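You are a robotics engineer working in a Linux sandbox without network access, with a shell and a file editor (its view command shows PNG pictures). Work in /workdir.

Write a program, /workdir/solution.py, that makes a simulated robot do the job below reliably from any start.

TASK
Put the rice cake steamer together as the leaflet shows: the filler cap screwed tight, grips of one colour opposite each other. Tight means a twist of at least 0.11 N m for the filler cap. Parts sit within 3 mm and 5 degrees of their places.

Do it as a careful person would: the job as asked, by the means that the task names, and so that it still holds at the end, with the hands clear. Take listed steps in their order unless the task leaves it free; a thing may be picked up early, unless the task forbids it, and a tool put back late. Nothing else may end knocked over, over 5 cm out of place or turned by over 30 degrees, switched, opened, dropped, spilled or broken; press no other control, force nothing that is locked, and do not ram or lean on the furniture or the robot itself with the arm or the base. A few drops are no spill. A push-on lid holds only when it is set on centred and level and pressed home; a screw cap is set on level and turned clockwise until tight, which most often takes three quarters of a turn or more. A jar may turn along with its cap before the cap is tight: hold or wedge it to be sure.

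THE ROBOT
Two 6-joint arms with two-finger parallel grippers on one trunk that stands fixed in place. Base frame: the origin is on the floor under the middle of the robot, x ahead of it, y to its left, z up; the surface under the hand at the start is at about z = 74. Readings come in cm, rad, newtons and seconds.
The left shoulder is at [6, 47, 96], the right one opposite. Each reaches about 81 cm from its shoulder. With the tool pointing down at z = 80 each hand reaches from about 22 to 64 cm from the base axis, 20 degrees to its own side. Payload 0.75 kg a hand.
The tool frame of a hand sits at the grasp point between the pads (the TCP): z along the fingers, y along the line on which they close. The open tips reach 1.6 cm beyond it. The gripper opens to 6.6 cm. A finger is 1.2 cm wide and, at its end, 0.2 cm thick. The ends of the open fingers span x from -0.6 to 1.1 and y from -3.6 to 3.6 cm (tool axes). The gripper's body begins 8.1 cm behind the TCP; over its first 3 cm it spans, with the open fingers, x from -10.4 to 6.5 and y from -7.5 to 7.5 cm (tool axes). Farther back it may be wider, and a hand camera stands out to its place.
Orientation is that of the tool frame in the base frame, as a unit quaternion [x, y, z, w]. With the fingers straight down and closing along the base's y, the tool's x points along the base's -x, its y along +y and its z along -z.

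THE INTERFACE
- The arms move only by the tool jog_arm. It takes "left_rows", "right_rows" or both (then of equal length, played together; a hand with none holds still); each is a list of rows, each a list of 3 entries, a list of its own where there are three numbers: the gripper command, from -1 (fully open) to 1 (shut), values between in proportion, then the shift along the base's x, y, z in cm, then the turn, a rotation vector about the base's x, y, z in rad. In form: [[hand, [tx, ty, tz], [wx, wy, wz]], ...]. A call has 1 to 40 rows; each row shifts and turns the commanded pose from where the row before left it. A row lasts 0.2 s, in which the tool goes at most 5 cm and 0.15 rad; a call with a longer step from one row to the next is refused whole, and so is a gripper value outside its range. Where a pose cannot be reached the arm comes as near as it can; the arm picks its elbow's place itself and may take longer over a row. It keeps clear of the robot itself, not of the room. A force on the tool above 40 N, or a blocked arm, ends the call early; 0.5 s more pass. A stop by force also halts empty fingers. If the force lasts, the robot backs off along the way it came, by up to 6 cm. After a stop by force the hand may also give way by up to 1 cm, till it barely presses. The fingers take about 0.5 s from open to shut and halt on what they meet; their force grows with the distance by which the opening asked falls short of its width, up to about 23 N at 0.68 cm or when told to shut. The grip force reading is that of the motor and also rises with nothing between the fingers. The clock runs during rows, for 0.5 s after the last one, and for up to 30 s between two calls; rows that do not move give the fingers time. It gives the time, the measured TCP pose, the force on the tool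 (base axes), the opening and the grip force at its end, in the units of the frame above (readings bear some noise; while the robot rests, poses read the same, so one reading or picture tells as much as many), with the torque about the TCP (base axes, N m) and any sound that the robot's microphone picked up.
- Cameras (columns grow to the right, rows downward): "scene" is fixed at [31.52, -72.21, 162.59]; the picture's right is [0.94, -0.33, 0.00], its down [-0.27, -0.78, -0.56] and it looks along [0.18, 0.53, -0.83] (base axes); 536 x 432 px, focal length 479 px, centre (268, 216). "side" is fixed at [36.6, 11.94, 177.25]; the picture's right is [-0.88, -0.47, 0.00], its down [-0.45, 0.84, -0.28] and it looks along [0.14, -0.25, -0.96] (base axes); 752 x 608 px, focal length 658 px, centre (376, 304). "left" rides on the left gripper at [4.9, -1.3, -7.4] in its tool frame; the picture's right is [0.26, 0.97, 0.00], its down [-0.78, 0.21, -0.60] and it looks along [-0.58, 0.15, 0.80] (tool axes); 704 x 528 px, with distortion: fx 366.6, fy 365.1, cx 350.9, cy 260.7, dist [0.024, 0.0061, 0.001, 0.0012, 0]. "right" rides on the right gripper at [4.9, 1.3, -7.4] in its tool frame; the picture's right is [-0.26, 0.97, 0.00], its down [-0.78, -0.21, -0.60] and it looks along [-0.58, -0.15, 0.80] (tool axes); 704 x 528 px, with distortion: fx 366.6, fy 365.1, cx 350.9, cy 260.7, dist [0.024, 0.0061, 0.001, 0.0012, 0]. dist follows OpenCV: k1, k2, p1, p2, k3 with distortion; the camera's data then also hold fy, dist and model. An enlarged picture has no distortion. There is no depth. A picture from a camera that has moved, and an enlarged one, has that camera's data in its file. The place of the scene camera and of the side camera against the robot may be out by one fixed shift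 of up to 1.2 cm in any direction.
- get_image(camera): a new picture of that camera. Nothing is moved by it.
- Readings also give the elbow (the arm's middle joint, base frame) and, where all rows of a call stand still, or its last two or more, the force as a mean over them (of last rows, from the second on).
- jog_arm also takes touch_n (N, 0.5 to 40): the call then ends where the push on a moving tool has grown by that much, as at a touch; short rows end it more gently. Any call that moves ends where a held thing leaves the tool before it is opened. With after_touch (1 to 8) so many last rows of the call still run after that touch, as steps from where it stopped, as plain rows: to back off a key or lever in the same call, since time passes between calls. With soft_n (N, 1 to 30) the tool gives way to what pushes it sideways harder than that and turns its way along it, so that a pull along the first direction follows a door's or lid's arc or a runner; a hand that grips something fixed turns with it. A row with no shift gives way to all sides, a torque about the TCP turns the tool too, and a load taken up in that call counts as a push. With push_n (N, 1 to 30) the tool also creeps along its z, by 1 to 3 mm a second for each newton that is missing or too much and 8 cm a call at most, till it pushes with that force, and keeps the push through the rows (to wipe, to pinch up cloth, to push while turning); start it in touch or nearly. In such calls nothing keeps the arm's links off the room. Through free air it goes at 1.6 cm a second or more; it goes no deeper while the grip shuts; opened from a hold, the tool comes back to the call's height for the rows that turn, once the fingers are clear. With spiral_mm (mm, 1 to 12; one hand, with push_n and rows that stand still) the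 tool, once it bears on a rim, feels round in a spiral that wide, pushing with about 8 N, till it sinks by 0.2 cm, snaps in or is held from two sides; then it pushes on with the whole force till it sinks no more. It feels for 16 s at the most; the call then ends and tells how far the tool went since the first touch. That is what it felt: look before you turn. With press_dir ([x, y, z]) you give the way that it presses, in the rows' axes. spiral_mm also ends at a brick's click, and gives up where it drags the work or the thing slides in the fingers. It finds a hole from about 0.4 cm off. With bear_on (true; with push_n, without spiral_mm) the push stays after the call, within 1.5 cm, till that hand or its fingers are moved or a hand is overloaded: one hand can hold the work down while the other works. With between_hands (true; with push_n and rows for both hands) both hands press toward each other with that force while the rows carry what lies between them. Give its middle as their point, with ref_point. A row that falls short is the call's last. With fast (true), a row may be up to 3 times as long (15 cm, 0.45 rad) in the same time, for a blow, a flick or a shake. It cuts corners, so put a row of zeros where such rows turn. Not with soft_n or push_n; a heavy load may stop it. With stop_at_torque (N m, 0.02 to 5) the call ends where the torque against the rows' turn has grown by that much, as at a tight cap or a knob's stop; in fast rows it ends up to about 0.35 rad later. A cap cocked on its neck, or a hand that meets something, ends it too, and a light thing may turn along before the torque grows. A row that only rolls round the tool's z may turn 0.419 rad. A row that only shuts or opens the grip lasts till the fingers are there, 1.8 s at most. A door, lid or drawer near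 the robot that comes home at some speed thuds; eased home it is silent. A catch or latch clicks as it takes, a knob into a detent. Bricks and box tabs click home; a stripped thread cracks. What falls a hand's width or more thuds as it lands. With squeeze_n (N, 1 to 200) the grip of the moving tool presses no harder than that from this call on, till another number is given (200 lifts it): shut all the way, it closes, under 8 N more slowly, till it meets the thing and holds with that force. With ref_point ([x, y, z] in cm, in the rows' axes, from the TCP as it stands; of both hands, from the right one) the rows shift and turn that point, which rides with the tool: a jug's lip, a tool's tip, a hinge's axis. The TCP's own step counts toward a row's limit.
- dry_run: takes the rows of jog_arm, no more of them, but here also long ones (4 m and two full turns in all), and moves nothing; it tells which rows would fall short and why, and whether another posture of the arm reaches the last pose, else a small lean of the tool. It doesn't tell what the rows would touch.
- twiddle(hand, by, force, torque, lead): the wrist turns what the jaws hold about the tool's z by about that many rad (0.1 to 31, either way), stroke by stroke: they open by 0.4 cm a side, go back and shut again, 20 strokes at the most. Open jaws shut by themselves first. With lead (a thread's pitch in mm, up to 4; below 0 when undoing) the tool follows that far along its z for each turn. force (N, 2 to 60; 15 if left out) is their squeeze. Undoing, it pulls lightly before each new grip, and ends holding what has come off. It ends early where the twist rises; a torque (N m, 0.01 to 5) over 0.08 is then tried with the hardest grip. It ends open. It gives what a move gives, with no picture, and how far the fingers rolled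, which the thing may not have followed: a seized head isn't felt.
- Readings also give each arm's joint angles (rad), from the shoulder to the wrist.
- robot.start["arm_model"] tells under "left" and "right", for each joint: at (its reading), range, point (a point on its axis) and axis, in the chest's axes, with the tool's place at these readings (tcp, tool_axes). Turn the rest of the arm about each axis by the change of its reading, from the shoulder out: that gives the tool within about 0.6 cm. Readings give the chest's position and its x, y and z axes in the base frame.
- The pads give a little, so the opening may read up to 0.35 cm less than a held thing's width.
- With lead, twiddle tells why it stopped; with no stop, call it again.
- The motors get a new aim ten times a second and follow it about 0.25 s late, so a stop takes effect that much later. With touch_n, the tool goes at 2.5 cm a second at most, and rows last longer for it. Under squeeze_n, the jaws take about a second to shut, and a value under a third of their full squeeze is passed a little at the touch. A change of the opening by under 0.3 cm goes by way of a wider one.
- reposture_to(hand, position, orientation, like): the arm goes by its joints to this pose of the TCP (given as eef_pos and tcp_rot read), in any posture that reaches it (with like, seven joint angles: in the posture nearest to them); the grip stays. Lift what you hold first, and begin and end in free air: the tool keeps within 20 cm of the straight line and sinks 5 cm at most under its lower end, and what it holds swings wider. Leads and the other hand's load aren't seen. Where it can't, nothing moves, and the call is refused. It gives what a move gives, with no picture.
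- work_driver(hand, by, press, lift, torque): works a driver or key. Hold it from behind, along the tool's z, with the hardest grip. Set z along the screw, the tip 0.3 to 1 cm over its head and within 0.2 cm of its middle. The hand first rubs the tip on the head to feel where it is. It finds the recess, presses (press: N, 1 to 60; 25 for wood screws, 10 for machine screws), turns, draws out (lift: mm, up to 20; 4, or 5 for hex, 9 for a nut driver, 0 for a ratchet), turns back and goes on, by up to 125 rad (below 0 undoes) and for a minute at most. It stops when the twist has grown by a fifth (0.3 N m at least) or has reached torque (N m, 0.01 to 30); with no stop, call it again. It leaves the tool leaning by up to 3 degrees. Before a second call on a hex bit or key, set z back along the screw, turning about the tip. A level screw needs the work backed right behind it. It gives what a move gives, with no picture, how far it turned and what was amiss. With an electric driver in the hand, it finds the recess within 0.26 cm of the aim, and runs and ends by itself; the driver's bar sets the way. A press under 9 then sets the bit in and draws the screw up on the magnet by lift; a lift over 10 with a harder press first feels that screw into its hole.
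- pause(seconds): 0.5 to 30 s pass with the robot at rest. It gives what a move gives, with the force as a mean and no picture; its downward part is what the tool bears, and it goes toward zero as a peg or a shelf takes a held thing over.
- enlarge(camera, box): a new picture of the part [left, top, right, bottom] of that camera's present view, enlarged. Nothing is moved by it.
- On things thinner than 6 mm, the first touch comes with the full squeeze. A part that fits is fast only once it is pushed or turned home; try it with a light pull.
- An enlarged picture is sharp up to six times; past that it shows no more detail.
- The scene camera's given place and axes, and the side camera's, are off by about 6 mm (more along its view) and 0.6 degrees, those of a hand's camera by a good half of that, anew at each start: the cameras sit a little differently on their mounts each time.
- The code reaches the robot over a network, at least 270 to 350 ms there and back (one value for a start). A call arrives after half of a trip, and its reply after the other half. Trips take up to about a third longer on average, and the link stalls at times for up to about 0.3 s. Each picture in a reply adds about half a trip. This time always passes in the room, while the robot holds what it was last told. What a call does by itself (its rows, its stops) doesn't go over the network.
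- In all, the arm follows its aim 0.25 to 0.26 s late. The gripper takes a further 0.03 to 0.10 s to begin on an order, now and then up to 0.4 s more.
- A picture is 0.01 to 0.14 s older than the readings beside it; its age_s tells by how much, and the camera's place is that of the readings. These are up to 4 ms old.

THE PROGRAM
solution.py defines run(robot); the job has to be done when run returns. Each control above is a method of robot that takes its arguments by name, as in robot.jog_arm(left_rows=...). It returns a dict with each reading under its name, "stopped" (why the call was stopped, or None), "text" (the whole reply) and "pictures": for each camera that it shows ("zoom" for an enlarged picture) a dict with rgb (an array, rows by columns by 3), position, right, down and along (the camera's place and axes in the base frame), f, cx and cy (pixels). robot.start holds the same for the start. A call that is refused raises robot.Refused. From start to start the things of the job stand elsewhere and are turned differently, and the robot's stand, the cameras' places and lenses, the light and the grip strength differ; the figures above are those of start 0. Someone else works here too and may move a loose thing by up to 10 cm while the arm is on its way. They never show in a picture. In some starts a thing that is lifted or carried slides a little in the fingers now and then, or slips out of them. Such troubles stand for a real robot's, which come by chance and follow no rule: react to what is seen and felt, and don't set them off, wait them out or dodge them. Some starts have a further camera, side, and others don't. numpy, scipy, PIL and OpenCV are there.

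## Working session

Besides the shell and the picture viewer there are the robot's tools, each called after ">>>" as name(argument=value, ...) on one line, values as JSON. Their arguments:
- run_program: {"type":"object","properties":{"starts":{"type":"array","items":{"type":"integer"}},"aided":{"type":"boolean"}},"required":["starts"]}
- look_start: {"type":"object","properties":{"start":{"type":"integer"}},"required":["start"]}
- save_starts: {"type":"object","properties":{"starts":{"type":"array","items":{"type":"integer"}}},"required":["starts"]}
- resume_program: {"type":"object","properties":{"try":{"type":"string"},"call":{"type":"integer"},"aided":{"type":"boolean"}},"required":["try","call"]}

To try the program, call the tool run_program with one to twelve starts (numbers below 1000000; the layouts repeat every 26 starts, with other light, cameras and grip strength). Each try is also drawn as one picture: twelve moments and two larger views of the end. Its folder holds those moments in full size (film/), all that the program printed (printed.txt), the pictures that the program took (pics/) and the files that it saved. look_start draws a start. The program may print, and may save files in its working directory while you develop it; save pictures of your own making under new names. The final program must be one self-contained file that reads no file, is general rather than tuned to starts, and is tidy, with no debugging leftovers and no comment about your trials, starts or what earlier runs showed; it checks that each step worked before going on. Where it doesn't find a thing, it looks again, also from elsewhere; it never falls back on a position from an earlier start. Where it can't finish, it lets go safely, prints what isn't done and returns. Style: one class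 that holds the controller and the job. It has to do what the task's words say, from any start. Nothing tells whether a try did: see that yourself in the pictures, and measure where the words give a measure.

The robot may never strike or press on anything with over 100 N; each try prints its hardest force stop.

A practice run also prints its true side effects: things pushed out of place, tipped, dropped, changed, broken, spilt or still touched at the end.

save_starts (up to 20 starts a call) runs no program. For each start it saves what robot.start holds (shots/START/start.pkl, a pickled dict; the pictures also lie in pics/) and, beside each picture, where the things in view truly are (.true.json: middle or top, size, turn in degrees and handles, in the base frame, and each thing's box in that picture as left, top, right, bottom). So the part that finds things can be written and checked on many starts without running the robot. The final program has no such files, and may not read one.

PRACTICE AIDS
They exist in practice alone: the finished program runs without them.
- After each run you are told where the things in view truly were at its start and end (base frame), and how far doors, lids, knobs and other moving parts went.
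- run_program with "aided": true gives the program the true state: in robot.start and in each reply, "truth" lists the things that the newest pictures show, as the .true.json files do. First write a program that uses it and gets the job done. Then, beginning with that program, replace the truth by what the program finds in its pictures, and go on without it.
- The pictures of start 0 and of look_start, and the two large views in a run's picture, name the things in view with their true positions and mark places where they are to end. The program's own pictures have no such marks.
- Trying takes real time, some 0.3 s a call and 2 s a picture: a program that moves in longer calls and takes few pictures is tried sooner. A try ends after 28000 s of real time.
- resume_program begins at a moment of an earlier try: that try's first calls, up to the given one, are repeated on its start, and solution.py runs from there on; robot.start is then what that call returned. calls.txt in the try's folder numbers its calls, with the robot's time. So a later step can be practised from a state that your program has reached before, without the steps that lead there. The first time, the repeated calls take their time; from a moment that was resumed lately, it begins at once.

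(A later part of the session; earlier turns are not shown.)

```bash
cd /workdir && sed -n 1,480p src/c_ctrl.py
```

```text
class Steamer:
    """The controller and the job. The right hand assembles; the left one hands things over.

    A step that does not work raises RuntimeError; the job then goes on from what is seen.
    """

    def __init__(self, robot):
        self.robot = robot
        self.state = robot.start
        self.things, self.seats, self.routes = [], [], None
        self.fixtures = [(0.0, 0.0, -9, 1.0, 0.0)]
        self.left, self.right = self.arms = [self.set_up_arm(name) for name in ('left', 'right')]

    def set_up_arm(self, name):
        ideal = make_arm(self.state['arm_model'][name], np.array(self.state['chest position']))
        p, R = self.reading(name)
        eye, axes = camera_of(self.state['pictures'][name])
        ideal.mount = R.T @ (eye - p), R.T @ axes
        arm = altered(ideal, name=name, ideal=ideal, q=inverse(ideal, p, R), lag=np.zeros(6), grip=-1.0,
                      hold=None, parked=False, balance=np.ones(3))
        set_errors(arm, 0 * ERROR_SPREAD)
        self.infer_aim(arm)
        return arm

    # ------------------------------------------------------------ moving

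    def reading(self, name):
        return np.array(self.state[name + '_eef_pos']), Rotation.from_quat(self.state[name + '_tcp_rot']).as_matrix()

    def pose(self, arm):
        """Where the tool really is."""
        return forward(arm, arm.q)

    def held_foot(self, arm):
        p, R = self.pose(arm)
        return p + R @ arm.hold.foot

    def borne(self, arm):
        """The upward force on the tool."""
        return self.state[arm.name + '_contact_force'][2]

    def opening(self, arm):
        return self.state[arm.name + '_opening']

    def infer_aim(self, arm):
        """The commanded pose that goes with the readings and the friction taken up."""
        sag, band = droop(arm.ideal, arm.q)
        arm.aim = forward(arm.ideal, arm.q - sag + arm.lag * band)

    def jog(self, arm, steps, **options):
        """Plays (shift, twist) steps. Only a stop that the options ask for is no setback."""
        rows = [[arm.grip, list(map(float, shift)), list(map(float, twist))] for shift, twist in steps]
        arm.parked = False
        for first in range(0, len(rows), 40):
            self.state = self.robot.jog_arm(**{arm.name + '_rows': rows[first:first + 40]}, **options)
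            arm.q = inverse(arm.ideal, *self.reading(arm.name))
            if self.state['stopped'] or options:
                arm.lag = np.zeros(6)
                self.infer_aim(arm)
            if arm.hold and self.opening(arm) < SHAPES[arm.hold.thing.kind].width - 1.2:
                self.lose_hold(arm)
            if self.state['stopped'] and not options:
                raise RuntimeError(f"the {arm.name} arm was stopped: {self.state['stopped']}")

    def follow(self, arm, path, touching=False):
        """Runs through the poses, one to a row, taking up each joint's friction ahead of time."""
        steps, aim, joints, lag, turned = [], arm.aim, arm.q, arm.lag, arm.q
        for p, R in path:
            wanted = inverse(arm, p, R)
            moves = abs(wanted - joints) > 0.0006
            way = np.where(moves, np.sign(wanted - joints), lag)
            turned = np.where(way * lag < 0, joints, turned)
            lag, joints = way, np.where(moves, wanted, joints)
            sag, band = droop(arm.ideal, joints)
            command = joints - sag + lag * band
            p, R = forward(arm.ideal, command)
            shift, twist = p - aim[0], rotvec(R @ aim[1].T)
            parts = int(max(norm(shift) / 4.9, norm(twist) / 0.147)) + 1
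            steps += [(shift / parts, twist / parts)] * parts
            aim = p, R
        self.jog(arm, steps + [STILL])
        if touching:
            arm.aim, arm.lag = aim, lag
        else:
            travelled = (arm.q - turned) * lag > 0.004
            arm.lag = np.where(travelled, np.sign(lag), np.clip((command + sag - arm.q) / band, -1, 1))
            self.infer_aim(arm)

    def line(self, arm, start, end, step):
        """Poses along a straight line, turning with the arm's bearing, slower at both ends."""
        (p0, R0), (p1, R1) = start, end
        swings = [bearing(turn(2, -bearing(p - arm.shoulder) - np.pi / 2) @ R[:, 1]) for p, R in (start, end)]
        lean0, lean1 = (turn(2, -bearing(p - arm.shoulder) - swing) @ R for (p, R), swing in zip((start, end), swings))
        twist = rotvec(lean1 @ lean0.T)
        angle = abs(swings[1] - swings[0]) + norm(twist)
        count = int(max(norm(p1 - p0) / step, angle / 0.11, norm(rotvec(R1 @ R0.T)) / 0.11)) + 1
        weights = np.r_[0.5, np.ones(count - 1), 0.5] if count > 2 else np.ones(count)
        poses = []
        for share in np.cumsum(weights) / weights.sum():
            p = p0 + share * (p1 - p0)
            R = turn(2, bearing(p - arm.shoulder) + np.interp(share, (0, 1), swings)) @ rot(share * twist) @ lean0
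            poses.append((within_reach(arm, p, R), R))
        return poses

    def glide(self, arm, p, R, step=1.0, touching=False):
        self.follow(arm, self.line(arm, self.pose(arm), (p, R), step), touching)

    def rise(self, arm, by, step=1.0):
        p, R = self.pose(arm)
        self.glide(arm, p + by * UP, R, step)

    def steer(self, arm, offset, goal, step=0.3, within=np.inf):
        """Lowers a point that rides with the tool onto goal, in steps corrected from the readings.

        Shoulder and elbow have much play, so they never turn back; the wrist makes up for them.
        False if something holds the tool up short of it.
        """
        def miss():
            p, R = self.pose(arm)
            return np.r_[goal - p - R @ offset, rotvec(axes @ R.T)]

        axes, band, slope = self.pose(arm)[1], droop(arm.ideal, arm.q)[1], jacobian(arm, arm.q, offset)
        sinks = np.linalg.solve(slope, np.r_[-UP, 0 * UP]) * HEAVY_JOINTS
        bounds = np.where(sinks > 0, 0, -np.inf), np.where(sinks < 0, 0, np.inf)
        weights, owed, spare = np.array([1, 1, 1, 3, 3, 1.0]), 0.0, 3
        for _ in range(40):
            wanted, before = miss(), arm.q
            if wanted[2] > -0.08 and (not spare or norm(wanted[:2]) < within):
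                return True
            spare -= wanted[2] > -0.08
            wanted[:3] = np.clip(wanted[:3], [-0.4, -0.4, -step], [0.4, 0.4, 0.0])
            change = optimize.lsq_linear(weights[:, None] * slope, weights * wanted, bounds, method='bvls').x
            light = ~HEAVY_JOINTS & (abs(change) * norm(weights[:, None] * slope, axis=0) > 0.02)
            change = change * (light | HEAVY_JOINTS) + 0.8 * light * (np.sign(change) - arm.lag) * band
            p, R = forward(arm.ideal, inverse(arm.ideal, *arm.aim) + change)
            self.jog(arm, [((p - arm.aim[0]) / 2, rotvec(R @ arm.aim[1].T) / 2)] * 2 + [STILL])
            moved = arm.q - before
            arm.lag = np.where((moved * change > 0) & (abs(moved) > 0.001), np.sign(change),
                               np.clip(arm.lag + (change - moved) / band, -1, 1))
            arm.aim, owed = (p, R), max(owed + slope[2] @ moved - wanted[2], 0.0)
            if self.borne(arm) > (6.5 if owed > 0.4 else 14.0):
                break
        return miss()[2] > -0.35

    def wiggle(self, arm, goal):
        """Lowers the held part toward goal while the wrist circles, so that it slips off a rim that it meets."""
        band, slope = droop(arm.ideal, arm.q)[1], jacobian(arm, arm.q, arm.hold.foot)
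        way, wrist = goal - self.held_foot(arm), slice(3, 5)
        start, sink = inverse(arm.ideal, *arm.aim), np.linalg.solve(slope, np.r_[way, 0 * UP])
        start[wrist] -= (arm.lag * band)[wrist]
        circle = ring(1.0, 0, 6)[:, :2] * (WIGGLE / norm(slope[:2, wrist], axis=0) + band[wrist])
        circles = max(round(-way[2] / SINK_PER_CIRCLE), 2)
        joints = np.linspace(start, start + sink, 6 * circles + 1)
        joints[:-1, wrist] += np.tile(circle, (circles, 1))
        aims = [arm.aim] + [forward(arm.ideal, q) for q in joints]
        self.jog(arm, [(b[0] - a[0], rotvec(b[1] @ a[1].T)) for a, b in zip(aims, aims[1:])] + [STILL])
        arm.aim, arm.lag[wrist] = aims[-1], 0

    def travel(self, arm, p, R):
        """Goes to a pose by the lowest way that clears everything."""
        other = self.left if arm is self.right else self.right
        if not other.parked and apart(p, other.shoulder) < apart(p, arm.shoulder) + 50:
            self.park(other)
        ends = self.pose(arm), (p, R)
        solids, outline = self.solids(), hand_outline(self.opening(arm))
        needed = [min(self.room(arm, *end, solids, outline).min(), 2.5) - 0.1 for end in ends]
        best = None
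        for height, inward in sorted(((z, d) for z in np.arange(min(ends[0][0][2], p[2]), 118, 2.0) for d in (0, 10)),
                                     key=sum):
            tops = [(within_reach(arm, np.r_[at[:2], max(at[2], height)], axes), axes) for at, axes in ends]
            middle = [(at - inward * heading(bearing(at - arm.shoulder)), axes) for at, axes in tops if inward]
            corners = [ends[0], tops[0], *middle, tops[1], ends[1]]
            legs = [(a, b) for a, b in zip(corners, corners[1:]) if norm(a[0] - b[0]) > 0.01 or a[1] is not b[1]]
            spare = min(self.room(arm, at, axes, solids, outline).min()
                        - min(2.5, *(need + 0.4 * apart(at, end[0]) for need, end in zip(needed, ends)))
                        for leg in legs for at, axes in self.line(arm, *leg, 1.5))
            if best is None or spare > best[0]:
                best = spare, legs
            if spare > 0:
                break
        self.follow(arm, [pose for leg in best[1] for pose in self.line(arm, *leg, 2.2 if arm.hold else 3.0)])

    def park(self, arm):
        azimuth = -0.15 * np.sign(arm.shoulder[1])
        arm.parked = True
        self.travel(arm, np.r_[(arm.shoulder + 28 * heading(azimuth))[:2], 104], orient(azimuth))
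        arm.parked = True

    def set_fingers(self, arm, opening):
        arm.grip = float(np.clip(1 - 2 * opening / FULL_OPENING, -1, 1))
        self.jog(arm, [STILL])

    # ------------------------------------------------------------ planning

    def loose(self):
        return [thing for thing in self.things if thing.seat is None and thing.kind != 'pot']

    def solids(self, *without):
        """Everything that stands about, as upright cylinders."""
        absent = [arm.hold.thing for arm in self.arms if arm.hold] + list(without)
        present = [t for t in self.things if not t.lost and not any(t is other for other in absent)]
        return np.array([s for t in present for s in solids_of(t)] + self.fixtures)

    def room(self, arm, p, R, solids, outline, carried=True):
        """The gap between the arm, with what it holds, and each solid."""
        wrist, elbow = p - arm.hand * R[:, 2], elbow_of(arm, inverse(arm, p, R))
        points = [outline @ R.T + p, np.linspace(wrist, elbow, 12) - 4.5 * UP]
        if arm.hold and carried:
            points.append(p + (arm.hold.foot + underside(arm.hold.thing.kind) @ arm.hold.axes.T) @ R.T)
        return gaps(np.vstack(points), solids)

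    def best_azimuth(self, arm, thing, tilt, solids, lift, play):
        """The cheapest way to have the open fingers about a thing, and lift higher: (cost, azimuth)."""
        outline, axis = hand_outline(SHAPES[thing.kind].width + play), thing.axes[:, 2]
        best = np.inf, None
        for swing in np.radians(sorted(range(-108, 109, 12), key=abs)):
            azimuth = bearing(thing.p - arm.shoulder) + swing
            p, R = grasp_pose(thing.kind, thing.p, azimuth, tilt, axis)
            if abs(axis @ R[:, 1]) > 0.11 or p[2] + (outline @ R[2]).min() < TABLE:
                continue
            cost = abs(swing) * (0.3 + 2 * abs(tilt)) + max(strain(arm, p, R), strain(arm, p + lift * UP, R))
            if cost >= best[0]:
                continue
            room = np.minimum(*(self.room(arm, p + z * UP, R, solids, outline, False) for z in (0, lift)))
            cost += 1.5 * (np.clip(1.6 - room, 0, None) ** 2).sum()
            if room.min() > 0.05 and cost < best[0]:
                best = cost, azimuth
        return best

    def plan_carry(self, arm, thing, spots, tilts, lift=4.0):
        """The best of the spots to bring a thing to, with the hand's tilt and its azimuths at both ends."""
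        best = Record(cost=np.inf)
        around = np.vstack([self.solids(thing), *(nozzles_of(thing) if fallen(thing) else solids_of(thing))])
        for tilt in np.radians(tilts):
            awkward = 4 * tilt ** 2 + 1.5 * thing.tried.count((arm.name, tilt))
            if spots and spots[0].cost + awkward < best.cost:
                first, azimuth = self.best_azimuth(arm, thing, tilt, around, 4.0, PLAY_TO_TAKE)
                reach = STRETCH + arm.hand * np.sin(tilt)
                for spot in [spot for spot in spots if reach - 36 < apart(spot.foot, arm.shoulder) < reach][:40]:
                    effort = first + awkward
                    if spot.cost + effort < best.cost:
                        solids, there = self.solids(thing, *spot.blockers), make_thing(thing.kind, None, spot.foot)
                        more, final = self.best_azimuth(arm, there, tilt, solids, lift, PLAY_TO_LEAVE)
                        if spot.cost + effort + more < best.cost:
                            best = altered(spot, cost=spot.cost + effort + more, effort=effort + more + 3,
                                           thing=thing, arm=arm, tilt=tilt, azimuth=azimuth, final=final)
        return best if best.cost < np.inf else None

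    def spots_for(self, thing, stops=(), reserved=()):
        """Places on the table for a thing, off the pot's way through the stops and the reserved places, best first.

        For a disc they may have small parts on them, which then have to go first.
        """
        radius = SHAPES[thing.kind].radius
        inset = min(radius + 2, 7)
        feet = level_grid(self.table[0] + inset, self.table[1] - inset, 2.0, TABLE)
        small = [t for t in self.loose() if radius > 5 > SHAPES[t.kind].radius and t.kind != 'tube']
        blocks = np.array([apart(feet, t.p) < berth(t) for t in small]).reshape(-1, len(feet))
        solids = self.solids(thing, *small)
        gap = (apart(feet[:, None], solids[:, :2]) - solids[:, 3] - radius
               - np.clip(solids[:, 4] - TABLE - 6, 0, 12) / 4).min(1)
        for a, b in [*zip([self.pot.p, *stops], stops), *zip(reserved, reserved)]:
            gap = np.minimum(gap, off_segment(feet, a, b) - berth(thing) + 0.8)
        if stops:
            gap[self.shaded(thing, feet, stops[-1])] = 0
        cost = np.interp(apart(feet, self.right.shoulder), *COST_OF_REACH) + 0.02 * apart(feet, thing.p)
        cost += 0.4 * np.clip(4 - gap, 0, None) + 2.5 * blocks.sum(0)
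        if radius < 5 and not self.lid.seat:
            cost += 0.15 * np.clip(18 - apart(feet, MIDDLE), 0, None)
        return [Record(foot=feet[k], cost=cost[k], seat=None, blockers=[t for t, b in zip(small, blocks[:, k]) if b])
                for k in np.argsort(cost) if gap[k] > 1.5]

    def shaded(self, thing, place, pot):
        """Whether the pot would stand on a small part's place, or where the hand leans in to reach it."""
        out = apart(place, self.right.shoulder)[..., None]
        lean = np.clip(out - 55, 0, 10) * (SHAPES[thing.kind].radius < 5)
        return off_segment(pot, place, place + (self.right.shoulder - place) * lean / out) < berth(thing)

    def in_the_way(self, thing, a, b):
        """Whether a thing hinders the pot on the legs from a to b."""
        passing = np.minimum(berth(thing), apart(thing.p, a) - 0.3)
        return (off_segment(thing.p, a, b) < passing) | (apart(thing.p, b) < berth(thing))

    def plan_hop(self, thing, limit=np.inf, reserved=()):
        """How to set a thing down within limit of the right shoulder, or else first something that is in its way.

        If it cannot get off the pot's way at once, it first comes nearer.
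        """
        early, late = self.routes
        nearer = min(limit, max(apart(thing.p, self.right.shoulder) - 4, 58 * fallen(thing)))
        tilts = RIGHTING_TILTS if fallen(thing) else HOP_TILTS
        for stops, within in ((early + late * (thing is not self.guard), limit), (early, limit), ([], nearer)):
            spots = [spot for spot in self.spots_for(thing, stops, reserved)
                     if apart(spot.foot, thing.p) > 4 and apart(spot.foot, self.right.shoulder) < within]
            plan = cheapest(self.plan_carry(arm, thing, spots, tilts) for arm in self.arms)
            if plan:
                return self.plan_hop(plan.blockers[0], reserved=[plan.foot]) if plan.blockers else plan
        return None

    def plan_righting(self, thing):
        """The hop that stands a fallen thing up again; one that lies, on the end that is easier."""
        plan = self.plan_hop(thing)
        if lying(thing):
            turn_over(thing)
            other = self.plan_hop(thing)
            if cheapest([plan, other]) is other:
                return other
            turn_over(thing)
        return plan

    def plan_install(self, thing, seat):
        """How the right hand brings a thing to its seat, letting go as low as the hand can get."""
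        tilts = (0,) if thing.kind == 'cap' else INSTALL_TILTS
        for drop in (0.5, 2.0, 3.5) if thing.kind == 'grip' else (0.0,):
            spot = Record(foot=self.foot_of(seat) + drop * UP, cost=0.0, seat=seat, blockers=[])
            plan = self.plan_carry(self.right, thing, [spot], tilts, seat.entry + 1.6 - drop)
            if plan:
                return plan
        return None

    def plan_drag(self, goal):
        """The arm and the tool poses that slide the pot to goal with shut fingers.

        They pull inside its leading wall, or for a short way push outside the trailing one.
        """
        shape, start, outline = SHAPES['pot'], self.pot.p, hand_outline(0.0)
        way, solids = (goal - start) / apart(goal, start), self.solids(self.pot, *self.placed())
        walls = (shape.bore, -shape.radius) if apart(goal, start) < LONGEST_PUSH + 2 else (shape.bore,)
        plans = []
        for arm, wall, tilt in product(self.arms, walls, np.radians(HOP_TILTS)):
            poses, cost = [], 2 + tilt ** 2 + (wall < 0)
            for middle, slack in ((start, 1.2), (goal, 0.0)):
                R = orient(bearing(middle + wall * way - arm.shoulder), tilt)
                finger = np.linspace(outline[:12], outline[36:48], 20).reshape(-1, 3) @ R.T
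                lift = shape.height - HOOK_DEPTH - finger[:, 2].min()
                lead = (finger[finger[:, 2] + lift < shape.height] @ way).max()
                poses.append((middle + (wall - lead - slack) * way + lift * UP, R))
                over_rim = gaps(outline[60:] @ R.T + poses[-1][0], np.array(solids_of(altered(self.pot, p=middle))))
                cost += strain(arm, *poses[-1]) + 10 * max(0.7 - over_rim[0], 0)
            if cost < np.inf:
                room = min(self.room(arm, *pose, solids, outline).min() for pose in self.line(arm, *poses, 3.0))
                cost += 10 * max(1.0 - room, 0)
                plans.append(Record(thing=self.pot, foot=goal, seat=None, cost=cost, effort=cost, arm=arm,
                                    poses=poses, way=way))
        return cheapest(plans)

    def routes_from(self, start, reach, things, count):
        """Some different routes, as lists of stops, that bring the pot within reach of the right shoulder."""
        radius = SHAPES['pot'].radius
        pegs = np.array([solid for solid in self.fixtures if solid[4] == PEG_TOP])
        nodes = level_grid(self.table[0] + radius - 2, self.table[1] - radius + 1, 2.0, TABLE)
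        nodes = np.vstack([start, nodes[nodes[:, 1] < start[1] + 4]])
        a, b = nodes[:, None], nodes[None]
        way = (b - a) / (apart(a, b)[..., None] + 1e-6)
        pull, push = (np.min([np.maximum(*(apart(end + wall * way, arm.shoulder) for end in (a, b)))
                              for arm in self.arms], 0) for wall in (6.5, -12.0))
        out = np.where(apart(a, b) < LONGEST_PUSH, np.minimum(pull, np.maximum(push, 66)), pull)
        cost = 2 + 0.03 * apart(a, b) + np.where(out < 69.5, 0.3 * np.clip(out - 63, 0, None), np.inf)
        for peg in pegs:
            cost[off_segment(peg[:2], a[..., :2], b[..., :2]) < min(radius + 4, apart(start, peg) - 0.1)] = np.inf
        for thing in things:
            cost += self.in_the_way(thing, a, b) * (3.0 if thing.kind in ('lid', 'guard') else 2.0)
        total, previous = dijkstra(np.where(np.isfinite(cost), cost, 0), indices=0, return_predecessors=True)
        total += np.interp(apart(nodes, self.right.shoulder) - reach, (-20, -10, -5, -2, 0, 0.1), (8, 0, 0, 1, 3, 99))
        if reach == WORK_REACH:
            total += 0.5 * np.clip(15 - apart(nodes[:, None], pegs).min(1), 0, None)
            total += 0.4 * np.clip(28 - apart(nodes, MIDDLE), 0, None)
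        while count and total.min() < 99:
            route = [int(total.argmin())]
            total[apart(nodes, nodes[route[0]]) < 5], count = np.inf, count - 1
            while route[-1]:
                route.append(previous[route[-1]])
            yield list(nodes[route[-2::-1]])

    def choose_routes(self):
        """Picks the pot's way to where the guard can go in, and on to where the work is done."""
        things = [thing for thing in self.loose() if thing.kind != 'tube']
        others, least = [thing for thing in things if thing is not self.guard], np.inf
        self.routes = [], []
        if not self.lid.seat:
            for early in [[]] if self.guard.seat else self.routes_from(self.pot.p, GUARD_REACH, things, 8):
                for late in self.routes_from([self.pot.p, *early][-1], WORK_REACH, others, 3):
                    effort = self.rehearse((early, late), least)
                    if effort < least:
                        least, self.routes = effort, (early, late)

    def rehearse(self, routes, bound):
        """The effort for the rest of the job by these routes, worked out on a copy of the map."""
        twin, effort = copy(self), 0.0
        twin.things, twin.seats, twin.pot, twin.guard, twin.lid, twin.routes = deepcopy(
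            (self.things, self.seats, self.pot, self.guard, self.lid, routes))
        while twin.next_seat():
            move = twin.next_move()
            waiting = len(twin.seats) - len(twin.placed())
            if move is None or effort + 4 * waiting > min(bound, 250):
                return 250 + waiting
            effort += move.effort
            twin.book(move)
        return effort

    def next_move(self):
        """The next pull at the pot, hop of a part or step of the leaflet; None if there is no way on."""
        for plan in filter(None, (self.plan_righting(thing) for thing in self.loose() if fallen(thing))):
            return plan
        early, late = self.routes
        route = early or (late if self.guard.seat else [])
        if route:
            for thing in sorted(self.loose(), key=lambda t: (SHAPES[t.kind].radius > 5, t.p[0])):
                if thing.kind != 'tube' and (self.in_the_way(thing, self.pot.p, route[0])
                                             or len(early + late) == 1 and self.shaded(thing, thing.p, route[0])):
                    return self.plan_hop(thing)
            return self.plan_drag(route[0])
        seat = self.next_seat()
        things = [t for t in self.loose() if t.kind == seat.kind and t.colour == seat.colour]
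        things.sort(key=lambda t: (apart(t.p, self.foot_of(seat)) > 2,
                                   apart(t.p, self.pot.p if t.kind == 'tube' else self.right.shoulder)))
        moves = chain((self.plan_install(thing, seat) for thing in things),
                      (self.plan_hop(thing, max(apart(thing.p, self.right.shoulder) - 4, 58)) for thing in things))
        return next(filter(None, moves), None)

    def book(self, move):
        """Enters a move into the map."""
        move.thing.p, move.thing.tried = move.foot, []
        if move.thing is self.pot:
            next(filter(None, self.routes)).pop(0)
        else:
            move.thing.axes = turn(2, bearing(move.thing.axes[:, 0]) + move.final - move.azimuth)
        self.set_seat(move.thing, move.seat)

    # ------------------------------------------------------------ looking

    def look(self, arm):
        picture = self.robot.get_image(camera=arm.name)['pictures'][arm.name]
        arm.view = make_view(arm, picture, self.opening(arm))
        arm.q = arm.view.q
        return arm.view

    def viewpoint(self, arm, thing, poses):
        """Of the tool poses, the best to see a thing from, past the fingers and what they hold; early ones win ties."""
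        solids, outline = self.solids(thing), hand_outline(self.opening(arm))
        around, marks = self.solids(), marks_of(thing)
        places = thing.p + np.vstack([0 * UP, ring(0.6, 0, 4)])
        best = None
        for rank, (p, R) in enumerate(poses):
            p = within_reach(arm, p, R)
            view = altered(arm.view, eye=p + R @ arm.mount[0], axes=R @ arm.mount[1])
            seen = match(view, marks, places, thing.axes, 0.3, 6, solids)[1].mean()
            merit = min(seen, 0.9) - 0.004 * rank - max(1.2 - self.room(arm, p, R, around, outline).min(), 0)
            if best is None or merit > best[0]:
                best = merit, p, R
        return best[1:]

    def locate(self, view, thing, within):
        """Measures a thing that stands near its known place; false if it is not there."""
        pose = measure(view, thing, within, self.solids(thing), *freedom(thing))
        if pose.share < (0.45 if pose.score > 0.35 else 0.7) or pose.seen < 0.2:
            return False
        thing.p, thing.axes = pose.p, pose.axes
        self.restack()
        return True

    def confirm(self, arm, thing, within):
        """Looks at a thing from where the hand is; a thing that is not there has to be searched for."""
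        if not self.locate(self.look(arm), thing, within):
            thing.lost = True
            raise RuntimeError(f'the {thing.kind} is not where it was')

    def overlook(self, arm, place, views):
        """Pictures of a place from poses given as (how far short of it, height, swing, tilt)."""
        arm.grip, azimuth = -1.0, bearing(place - arm.shoulder)
        for back, height, swing, tilt in views:
            R = orient(azimuth + swing, tilt)
            p = np.r_[(place - back * heading(azimuth))[:2], height]
            self.travel(arm, within_reach(arm, p + 1.5 * heading(azimuth), R) - 1.5 * heading(azimuth), R)
            yield self.look(arm)

    def sweep(self):
        """Pictures of the whole table from both hands."""
```

```bash
cd /workdir && sed -n 480,970p src/c_ctrl.py
```

```text
        """Pictures of the whole table from both hands."""
        views = []
        for arm in self.arms:
            inward = -np.sign(arm.shoulder[1])
            arm.grip = -1.0
            for reach, height, *angles in SURVEY:
                angle, swing, tilt = np.radians(angles) * [inward, inward, 1]
                if arm is self.right or angles[0] > 0:
                    p, R = np.r_[(arm.shoulder + reach * heading(angle))[:2], height], orient(angle + swing, tilt)
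                    self.travel(arm, within_reach(arm, p, R), R)
                    views.append(self.look(arm))
            arm.balance = white_balance([view for view in views if view.arm is arm])
        return views

    def survey(self):
        """Finds all parts and the table's edges, and calibrates both arms on what they see."""
        views, sightings = self.sweep(), []
        for kind, colour, _ in PARTS:
            sort, places = make_thing(kind, colour, None), starting_places(kind)
            for view in views if SHAPES[kind].radius < 5 else ():
                for found in detect(view, sort, places[apart(places, view.eye) < 62], 0.72 if kind == 'seal' else 0.55):
                    sightings += sightings_of(view, sort, found.p) if found.seen > 0.8 else []
        calibrate(self.arms, views, [s for s in sightings if s.label.startswith(('cap', 'grip'))], (6, 4, 3, 2))
        if calibrate(self.arms, views, sightings, (2, 1, 0.5, 0.3, 0.2)) > 0.35:
            raise RuntimeError('the views of the table do not agree')
        self.things = []
        for kind, colour, count in PARTS:
            places, solids = starting_places(kind), self.solids()
            clear = (apart(places[:, None], solids) - solids[:, 3]).min(1) > SHAPES[kind].radius - 0.6
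            places = find(views, make_thing(kind, colour, None), places[clear], count, solids)
            if len(places) < count:
                raise RuntimeError(f'only {len(places)} of {count} found: {colour or ""} {kind}')
            self.things += [make_thing(kind, colour, p) for p in places]
        self.pot, self.guard, self.lid = (next(t for t in self.things if t.kind == k) for k in ('pot', 'guard', 'lid'))
        overview = list(views)
        for arm, disc in ((self.right, self.guard), (self.left, self.lid)):
            views += self.overlook(arm, disc.p, CLOSE_UPS)
            views += self.overlook(arm, self.pot.p, CLOSE_UPS[:1])
        self.refine(views)
        self.map_table(overview)

    def refine(self, views):
        """Calibrates on the parts' outlines, and places each part by the view that shows it best."""
        sightings, best = [], []
        for thing in self.things:
            solids, shown = self.solids(thing), []
            for view in views:
                if apart(thing.p, view.eye) < 55 and match(
                        view, marks_of(thing, False), thing.p[None], thing.axes, 0.3, solids=solids)[1][0] > 0.7:
                    pose = measure(view, thing, 1.2, solids, rise=0.5)
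                    if pose.share > 0.65 and pose.score > 0.4:
                        sightings += sightings_of(view, thing, pose.p, pose.axes)
                        shown.append((pose.share * pose.seen / norm(pose.p - view.eye), view))
            best.append(max(shown, key=lambda entry: entry[0], default=(0, None))[1])
        calibrate(self.arms, views, sightings, (0.5, 0.3, 0.15, 0.08))
        for thing, view in zip(self.things, best):
            if view:
                self.locate(view, thing, 1.2)

    def map_table(self, views):
        """The table's usable corners, and the rack and the wall as fixed solids."""
        low = np.min([t.p[:2] - SHAPES[t.kind].radius for t in self.things], 0)
        high = np.max([t.p[:2] + SHAPES[t.kind].radius for t in self.things], 0)
        x, y, _ = np.eye(3)
        along_x, along_y = np.arange(2, 24.0)[:, None] * x, np.arange(0, high[1] - low[1])[:, None] * y
        corner = np.r_[low, TABLE]
        front = low[0] - min(table_edge(views, corner, -x, along_y), 8)
        left = high[1] + table_edge(views, np.r_[low[0], high[1], TABLE], y, along_x)
        right = max(low[1] - min(table_edge(views, corner, -y, along_x), 25), min(left - TABLE_WIDTH, low[1]))
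        self.table = np.array([[front, right], [max(self.pot.p[0] + SHAPES['pot'].radius + 2, LEAFLET_EDGE), left]])
        pegs = np.array(sorted((t.p for t in self.things if t.kind == 'tube'), key=lambda p: p[1]))
        overhang = (pegs[-1] - pegs[0]) / 12
        board = np.linspace(pegs[0] - overhang, pegs[-1] + overhang, 8)
        self.fixtures = ([(p[0], p[1], -9, 3.0, TABLE + RACK_BOARD) for p in board]
                         + [(p[0], p[1], -9, 0.95, PEG_TOP) for p in pegs] + [(55, left + 500, -9, 500, 200)])

    def search(self, thing):
        """Finds a lost thing again: in its seat, around its last place, or on the whole table."""
        seat = self.next_seat()
        if thing.kind == seat.kind and not thing.seat and apart(thing.p, self.foot_of(seat)) < 2.5:
            if self.inspect(self.right, thing, seat) and thing.kind == 'cap':
                self.set_seat(thing, None)  # only the twist tells whether it is tight
        arm = min(self.arms, key=lambda arm: apart(thing.p, arm.shoulder))
        solids = self.solids(self.pot, *self.placed()) if thing is self.pot or thing.seat else self.solids()
        for scope in (16, 40, 160):
            if not thing.lost:
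                return
            views = list(self.overlook(arm, thing.p, OVERLOOKS)) if scope < 100 else self.sweep()
            places = resting_places(thing, solids, np.maximum(thing.p[:2] - scope, self.table[0]),
                                    np.minimum(thing.p[:2] + scope, (FIELD[1][0], self.table[1, 1])))
            pose = recognise(views, thing, places, solids)
            if pose:
                thing.p, thing.axes, thing.lost = pose.p, pose.axes, False
                self.restack()
            arm = self.right
        if thing.lost:
            raise LookupError(f'the {thing.kind} is nowhere to be seen')

    # ------------------------------------------------------------ handling

    def held_pose(self, arm, foot, azimuth):
        """The tool pose that has the held part upright with its foot at foot."""
        R = orient(azimuth, arm.hold.tilt)
        R = rot(np.cross(R @ arm.hold.axes[:, 2], UP)) @ R
        return foot - R @ arm.hold.foot, R

    def lose_hold(self, arm):
        thing = arm.hold.thing
        thing.p, thing.lost = np.r_[self.held_foot(arm)[:2], TABLE], True
        arm.hold = None
        raise RuntimeError(f'the {thing.kind} has left the fingers')

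    def check_hold(self, arm):
        """Measures how the part sits in the fingers. Gives the picture, with the part masked."""
        view, hold = self.look(arm), arm.hold
        pose = measure_held(view, hold.thing, hold)
        hold.sure = pose.share > 0.45
        if hold.sure:
            hold.foot, hold.axes = view.R.T @ (pose.p - view.p), view.R.T @ pose.axes
        shape = SHAPES[hold.thing.kind]
        outline = np.vstack([ring(shape.radius, z, 24) for z in (0, shape.height if shape.radius < 5 else 1)])
        cover(view, project(view, view.p + (hold.foot + outline @ hold.axes.T) @ view.R.T), 4)
        return view

    def over(self, plan, height):
        """The tool pose so high over the plan's grasp."""
        return grasp_pose(plan.thing.kind, plan.thing.p + height * UP, plan.azimuth, plan.tilt, plan.thing.axes[:, 2])

    def grasp(self, plan):
        """Closes the fingers on a thing that the hand is over."""
        arm, thing, shape = plan.arm, plan.thing, SHAPES[plan.thing.kind]
        arm.grip = 1 - 2 * (shape.width + PLAY_TO_TAKE) / FULL_OPENING
        self.glide(arm, *self.over(plan, hover(thing)), 1.2)
        self.confirm(arm, thing, 0.8)
        p, R = self.over(plan, 0.0)
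        self.glide(arm, p + 0.9 * UP, R, 0.8)
        reached = self.steer(arm, 0 * UP, p, 0.45, 0.1)
        if reached:
            self.set_fingers(arm, 0)
        if not reached or not -0.45 < self.opening(arm) - shape.width < (1.1 if thing.kind == 'lid' else 0.25):
            thing.lost = True
            raise RuntimeError(f'the fingers missed the {thing.kind}')

    def pick(self, plan):
        arm, thing, start = plan.arm, plan.thing, plan.thing.p
        p, R = self.over(plan, hover(thing) + 3)
        arm.grip = -1.0
        self.travel(arm, within_reach(arm, p - 3 * R[:, 2], R), R)
        self.confirm(arm, thing, 3.0)
        if apart(thing.p, start) > 1.2:
            raise RuntimeError(f'the {thing.kind} has moved')
        thing.tried.append((arm.name, plan.tilt))
        self.grasp(plan)
        p, R = self.pose(arm)
        axes = R.T @ thing.axes
        squared = rot(np.cross(axes[:, 2], axes[:, 2] * [1, 0, 1]))  # the jaws line the part up
        arm.hold = Record(thing=thing, tilt=plan.tilt, azimuth=plan.azimuth, foot=R.T @ (thing.p - p) * [1, 0, 1],
                          axes=squared @ axes, sure=False,
                          origin=altered(plan, foot=thing.p, final=plan.azimuth, seat=None))
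        self.lift_clear(arm)
        self.check_hold(arm)

    def lift_clear(self, arm):
        """Lifts the held part straight off what it stands on or in; one that lies, so that it can be stood up."""
        foot, around, shape = self.held_foot(arm), self.solids(), SHAPES[arm.hold.thing.kind]
        around = around[apart(around, foot) < around[:, 3] + shape.radius - 0.3]
        swing = shape.tip * lying(altered(arm.hold, axes=self.pose(arm)[1] @ arm.hold.axes))
        self.rise(arm, max(around[:, 4].max(initial=0) + 1.2 - foot[2], 2.5) + swing, 0.7)

    def let_go(self, arm):
        arm.hold = None
        self.set_fingers(arm, self.opening(arm) + 0.15 + PLAY_TO_LEAVE)

    def put_down(self, plan):
        arm, thing = plan.arm, plan.arm.hold.thing
        shape = SHAPES[thing.kind]
        self.travel(arm, *self.held_pose(arm, plan.foot + 2.5 * UP, plan.final))
        self.check_hold(arm)
        self.glide(arm, *self.held_pose(arm, plan.foot + 0.8 * UP, plan.final), 0.8)
        self.steer(arm, arm.hold.foot, plan.foot - 0.05 * UP, 0.4)
        self.let_go(arm)
        self.book(plan)
        self.rise(arm, min(shape.height - shape.tip, 3) + 3)
        self.set_fingers(arm, FULL_OPENING)
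        thing.lost = not self.locate(self.look(arm), thing, 1.5)

    def drag(self, plan):
        arm, start, goal = plan.arm, self.pot.p, plan.foot
        if not self.locate(next(self.overlook(arm, start, OVERLOOKS)), self.pot, 3.0):
            self.pot.lost = True
        if self.pot.lost or apart(self.pot.p, start) > 1.5:
            raise RuntimeError('the pot has moved')
        plan = self.plan_drag(goal) or plan
        arm, ((p, R), end) = plan.arm, plan.poses
        arm.grip = 1.0
        self.travel(arm, within_reach(arm, p + (HOOK_DEPTH + 3) * UP, R), R)
        self.glide(arm, p, R, 0.8)
        self.glide(arm, *end, 0.9, touching=True)
        self.book(plan)
        self.glide(arm, end[0] - 1.8 * plan.way, end[1])
        self.rise(arm, HOOK_DEPTH + 3)
        if not self.locate(next(self.overlook(arm, goal, OVERLOOKS)), self.pot, 4.0):
            self.pot.lost = True

    # ------------------------------------------------------------ the job

    def lay_out_seats(self):
        """The leaflet's steps in order. A seat lies on a base; a part enters it so far above its foot."""
        def seat(kind, base, offset, entry, colour=None):
            return Record(kind=kind, colour=colour, base=base, offset=offset, entry=entry, part=None)

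        pot, nozzle, feet = SHAPES['pot'].height, SHAPES['nozzle'].height, ring(NOZZLE_CIRCLE, LID_PLATE, 4)
        ring_height = SHAPES['seal'].height
        self.seats = [seat('guard', self.pot, LEDGE * UP, pot - LEDGE),
                      seat('lid', self.pot, (pot - SPIGOT) * UP, SPIGOT),
                      seat('cap', self.lid, FLANGE_TOP * UP, NECK_TOP - FLANGE_TOP)]
        self.seats += [seat('seal', self.lid, foot, nozzle) for foot in feet]
        self.seats += [seat('tube', self.lid, foot + ring_height * UP, nozzle - ring_height) for foot in feet]
        self.seats += [seat('grip', self.lid, foot + ring_height * UP, SHAPES['tube'].height, colour)
                       for foot, colour in zip(feet, ('green', 'purple') * 2)]

    def foot_of(self, seat):
        return seat.base.p + seat.base.axes @ seat.offset

    def placed(self):
        return [seat.part for seat in self.seats if seat.part]

    def set_seat(self, thing, seat):
        """Enters into the map in which seat a thing is, if in any."""
        if thing.seat:
            thing.seat.part = None
        if seat:
            seat.part, thing.p, thing.axes = thing, self.foot_of(seat), turn(2, bearing(thing.axes[:, 0]))
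        thing.seat = seat
        self.lid.load = sum(part.seat.base is self.lid for part in self.placed())
        self.restack()

    def restack(self):
        """Moves the parts that are in place along with the pot or the lid."""
        if self.seats and self.lid.seat:
            self.pot.p = np.r_[self.lid.p[:2], TABLE]
        for thing in self.placed():
            thing.p = self.foot_of(thing.seat)

    def guide_of(self, seat):
        """What a small part is lowered onto."""
        foot = self.foot_of(seat)
        if seat.kind == 'grip':
            return min((t for t in self.placed() if t.kind == 'tube'), key=lambda t: apart(t.p, foot))
        return make_thing('neck' if seat.kind == 'cap' else 'nozzle', None, np.r_[foot[:2], self.lid.p[2] + LID_PLATE])

    def sight_pot(self, plan):
        """Measures the pot from just above the pose in which a disc will go in."""
        arm = plan.arm
        p, R = grasp_pose('guard', self.pot.p + 18 * UP, plan.final, plan.tilt)
        arm.grip = -1.0
        self.travel(arm, within_reach(arm, p - 3 * heading(plan.final), R), R)
        self.confirm(arm, self.pot, 2.0)

    def sight_guide(self, arm, seat, azimuth):
        """Measures the top of the nozzle, neck or tube in one picture with the held part."""
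        guide = self.guide_of(seat)
        top = guide.p + SHAPES[guide.kind].height * UP
        lean, least = (0.03, 0.45) if guide.kind == 'tube' else (0.0, 0.6)
        out, side = heading(azimuth), heading(azimuth + np.pi / 2)
        shifts = [z * UP + x * out + y * side for z in (2.5, 4, 6) for x in (1.5, 0, 3, -2) for y in (0, 3, -3)]
        poses = [self.held_pose(arm, top + shift, azimuth) for shift in shifts]
        for _ in range(2):
            p, R = self.viewpoint(arm, guide, poses)
            self.travel(arm, p, R)
            view = self.check_hold(arm)
            for within, more in ((0.45, 0.0), (1.5, 0.1)):
                pose = measure(view, guide, within, self.solids(guide), lean=lean)
                if pose.score > 0.35 and pose.share > least + more and pose.seen > 0.4 + more:
                    return pose.p + SHAPES[guide.kind].height * pose.axes[:, 2]
            poses = [other for other in poses if apart(other[0], p) > 2.5]
        self.lid.lost = True
        raise RuntimeError(f'the {guide.kind} is not where it was')

    def enter(self, arm, seat, azimuth):
        """Brings the held part's foot just into its seat; false if it catches."""
        small = seat.base is self.lid
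        if small:
            mouth = self.sight_guide(arm, seat, azimuth)
        else:
            mouth = self.foot_of(seat) + seat.entry * UP
            self.travel(arm, *self.held_pose(arm, mouth + 3 * UP, azimuth))
            self.check_hold(arm)
        self.glide(arm, *self.held_pose(arm, mouth + 2.1 * UP, azimuth), 0.8)
        self.glide(arm, *self.held_pose(arm, mouth + 1.4 * UP, azimuth), 0.35)
        self.check_hold(arm)
        if not arm.hold.sure or (arm.view.R @ arm.hold.axes)[2, 2] < np.cos(0.05):
            return False
        if not self.steer(arm, arm.hold.foot, mouth + 0.35 * UP, 0.3, 0.12):
            return False
        goal = mouth - (CAP_START + 0.15 if seat.kind == 'cap' else 1.0) * UP
        for _ in range(3):
            if self.held_foot(arm)[2] > goal[2] + 0.25 and self.borne(arm) < 8:
                self.wiggle(arm, goal)
        if seat.kind == 'cap':
            return True  # the thread holds from here on: a lifted cap would take the lid along
        upright = (self.check_hold(arm).R @ arm.hold.axes)[2, 2] > np.cos(0.15 if small else 0.035)
        return arm.hold.sure and upright and self.held_foot(arm)[2] < mouth[2] - 0.55

    def insert(self, plan, azimuth):
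        """Takes a part and brings it down to its seat, or the cap to the start of its thread."""
        arm, thing, seat = plan.arm, plan.thing, plan.seat
        if seat.base is self.pot:
            self.sight_pot(plan)
        self.pick(plan)
        for _ in range(3):
            if self.enter(arm, seat, azimuth):
                break
            self.rise(arm, 2.5, 0.6)
        else:
            raise RuntimeError(f'the {thing.kind} does not go in')
        p, R = self.pose(arm)
        thing.p = self.held_foot(arm)
        goal = np.r_[(self.foot_of(seat) if thing.kind == 'grip' else thing.p)[:2], plan.foot[2]]
        if thing.p[2] > goal[2] + 1.0:
            self.glide(arm, p + goal - thing.p + 0.6 * UP, R, 0.5, touching=True)
        if thing.kind != 'cap':
            self.steer(arm, arm.hold.foot, goal + 0.05 * UP, 0.4)

    def turn_cap(self, arm):
        """One stroke clockwise; true if the cap is tight. Pressing on it keeps the lid from turning along."""
        def twist():
            return -self.reading(arm.name)[1][:, 2] @ self.state[arm.name + '_torque']

        def roll(step, rows):
            return [(0 * UP, step * arm.aim[1][:, 2])] * rows

        self.jog(arm, roll((STROKE - arm.q[5]) / 40, 40), push_n=CAP_PUSH, stop_at_torque=0.12)
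        if not self.state['stopped'] and twist() < TIGHT_TWIST:
            return False
        twists = []
        for _ in range(3):
            self.jog(arm, roll(0.04, 4) + [STILL] * 2, push_n=CAP_PUSH)
            twists.append(twist())
        return np.median(twists) > TIGHT_TWIST

    def screw_on(self, plan):
        """Sets the cap on the neck, unless it is there, and turns it, taking hold anew till it is tight."""
        arm, cap = plan.arm, plan.thing
        wound = altered(plan, azimuth=bearing(self.lid.p - arm.shoulder) + STROKE + arm.offsets[5])
        if apart(cap.p, self.lid.p) > 2.5:
            self.insert(plan, wound.azimuth)
        else:
            self.travel(arm, *self.over(wound, 5.0))
            self.grasp(wound)
        arm.hold = None
        for _ in range(7):
            tight = self.turn_cap(arm)
            self.lid.p = np.r_[self.pose(arm)[0][:2], self.lid.p[2]]  # the pot may slide under the hand
            self.restack()
            if tight:
                return
            cap.p = np.r_[self.lid.p[:2], max(cap.p[2] - PITCH * STROKE / np.pi, plan.foot[2])]
            self.let_go(arm)
            self.rise(arm, hover(cap) + 1)
            self.grasp(wound)
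        raise RuntimeError('the cap does not get tight')

    def install(self, plan):
        arm, thing = plan.arm, plan.thing
        if thing.kind == 'cap':
            self.screw_on(plan)
        else:
            self.insert(plan, plan.final)
        self.let_go(arm)
        self.book(plan)
        top = self.solids()[apart(self.solids(), thing.p) < 7, 4].max()
        self.rise(arm, top + 3 - self.pose(arm)[0][2])
        if not self.inspect(arm, thing, plan.seat):
            raise RuntimeError(f'the {thing.kind} does not sit in its place')

    def inspect(self, arm, thing, seat):
        """Whether a part is seen to sit in the seat. If it is not, it counts as loose, or as lost."""
        self.set_seat(thing, seat)
        azimuth, thing.lost = bearing(thing.p - arm.shoulder), False
        poses = [(np.r_[(thing.p - back * heading(azimuth + swing))[:2], z], orient(azimuth + swing))
                 for z in (thing.p[2] + 11, 100) for back in (6, 10, 14) for swing in (0, 0.6, -0.6, 1.2, -1.2, 2, -2)]
        self.set_fingers(arm, FULL_OPENING)
        self.look(arm)
        misfit = None
        for _ in range(3):
            p, R = self.viewpoint(arm, thing, poses)
            self.travel(arm, p, R)
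            view = self.look(arm)
            if thing is not self.lid and not self.locate(view, seat.base, 1.0):
                self.locate(view, seat.base, 3.0)
            pose = measure_seated(view, thing, seat.entry, self.solids(thing))
            if pose.share > 0.5 and pose.sits:
                if thing is self.lid:
                    self.locate(view, thing, 1.0)
                return True
            if pose.share > 0.5:
                misfit = pose
            poses = [other for other in poses if apart(other[0], p) > 5]
        self.set_seat(thing, None)
        thing.lost = misfit is None
        if misfit:
            thing.p, thing.axes = misfit.p, misfit.axes
        return False

    def next_seat(self):
        """The first open step; among like ones the farthest, so that no hand reaches over a tall part."""
        waiting = [seat for seat in self.seats if not seat.part]
        return max((seat for seat in waiting if seat.kind == waiting[0].kind),
                   key=lambda seat: apart(self.foot_of(seat), self.right.shoulder), default=None)

    def advance(self):
        """Does the next thing that the state of the table calls for."""
        if not self.seats:
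            self.survey()
            return self.lay_out_seats()
        for thing in self.things:
            if thing.lost:
                return self.search(thing)
        move = self.routes and self.next_move()
        if not move:
            self.choose_routes()
            move = self.next_move()
        if not move:
            raise LookupError(f'the {self.next_seat().kind} cannot be brought to its place')
        if move.thing is self.pot:
            self.drag(move)
        elif move.seat:
            self.install(move)
        else:
            self.pick(move)
            self.put_down(move)

    def set_aside(self, arm):
        """Puts what a hand holds down on the table."""
        thing, solids, plans = arm.hold.thing, self.solids(), []
        for spot in self.spots_for(thing):
            if not spot.blockers and len(plans) < 20:
                there = make_thing(thing.kind, None, spot.foot)
                cost, final = self.best_azimuth(arm, there, arm.hold.tilt, solids, 4.0, PLAY_TO_LEAVE)
                if cost < np.inf:
                    plans.append(altered(spot, cost=spot.cost + cost, arm=arm, thing=thing, final=final,
                                         azimuth=arm.hold.azimuth))
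        self.lift_clear(arm)
        self.put_down(cheapest(plans) or arm.hold.origin)

    def free_hand(self, arm):
        """Frees a hand after a setback. A part that has entered its seat stays there."""
        for _ in range(2):
            if arm.hold:
                seat, foot = self.next_seat(), self.held_foot(arm)
                if apart(foot, self.foot_of(seat)) > 0.8 or foot[2] > self.foot_of(seat)[2] + seat.entry + 0.1:
                    self.attempt(self.set_aside, arm)
        if arm.hold:
            arm.hold.thing.p, arm.hold.thing.lost = self.held_foot(arm), True
            arm.hold = None
        if not arm.parked:
            self.set_fingers(arm, max(self.opening(arm) + 1.5, 4.5))
            self.rise(arm, 4.0)

    def attempt(self, action, *arguments):
        """Whether the action went through without a setback."""
        try:
            action(*arguments)
        except (RuntimeError, self.robot.Refused) as setback:
            print(f'Setback: {setback}')
            return False
        return True

    def work(self):
        setbacks = 0
        try:
            for _ in range(150):
                done = len(self.placed())
                if setbacks > 8 or (self.seats and not self.next_seat()):
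                    break
                if not self.attempt(self.advance):
                    setbacks += 1
                    for arm in self.arms:
                        self.attempt(self.free_hand, arm)
                elif len(self.placed()) > done:
                    setbacks = 0
        except LookupError as reason:
            print(f'Cannot go on: {reason}')
        for arm in self.arms:
            self.attempt(self.park, arm)
        undone = [seat.kind for seat in self.seats if not seat.part] if self.seats else ['everything']
        print('Not done: ' + ', '.join(undone) if undone else 'The steamer is put together.')
```

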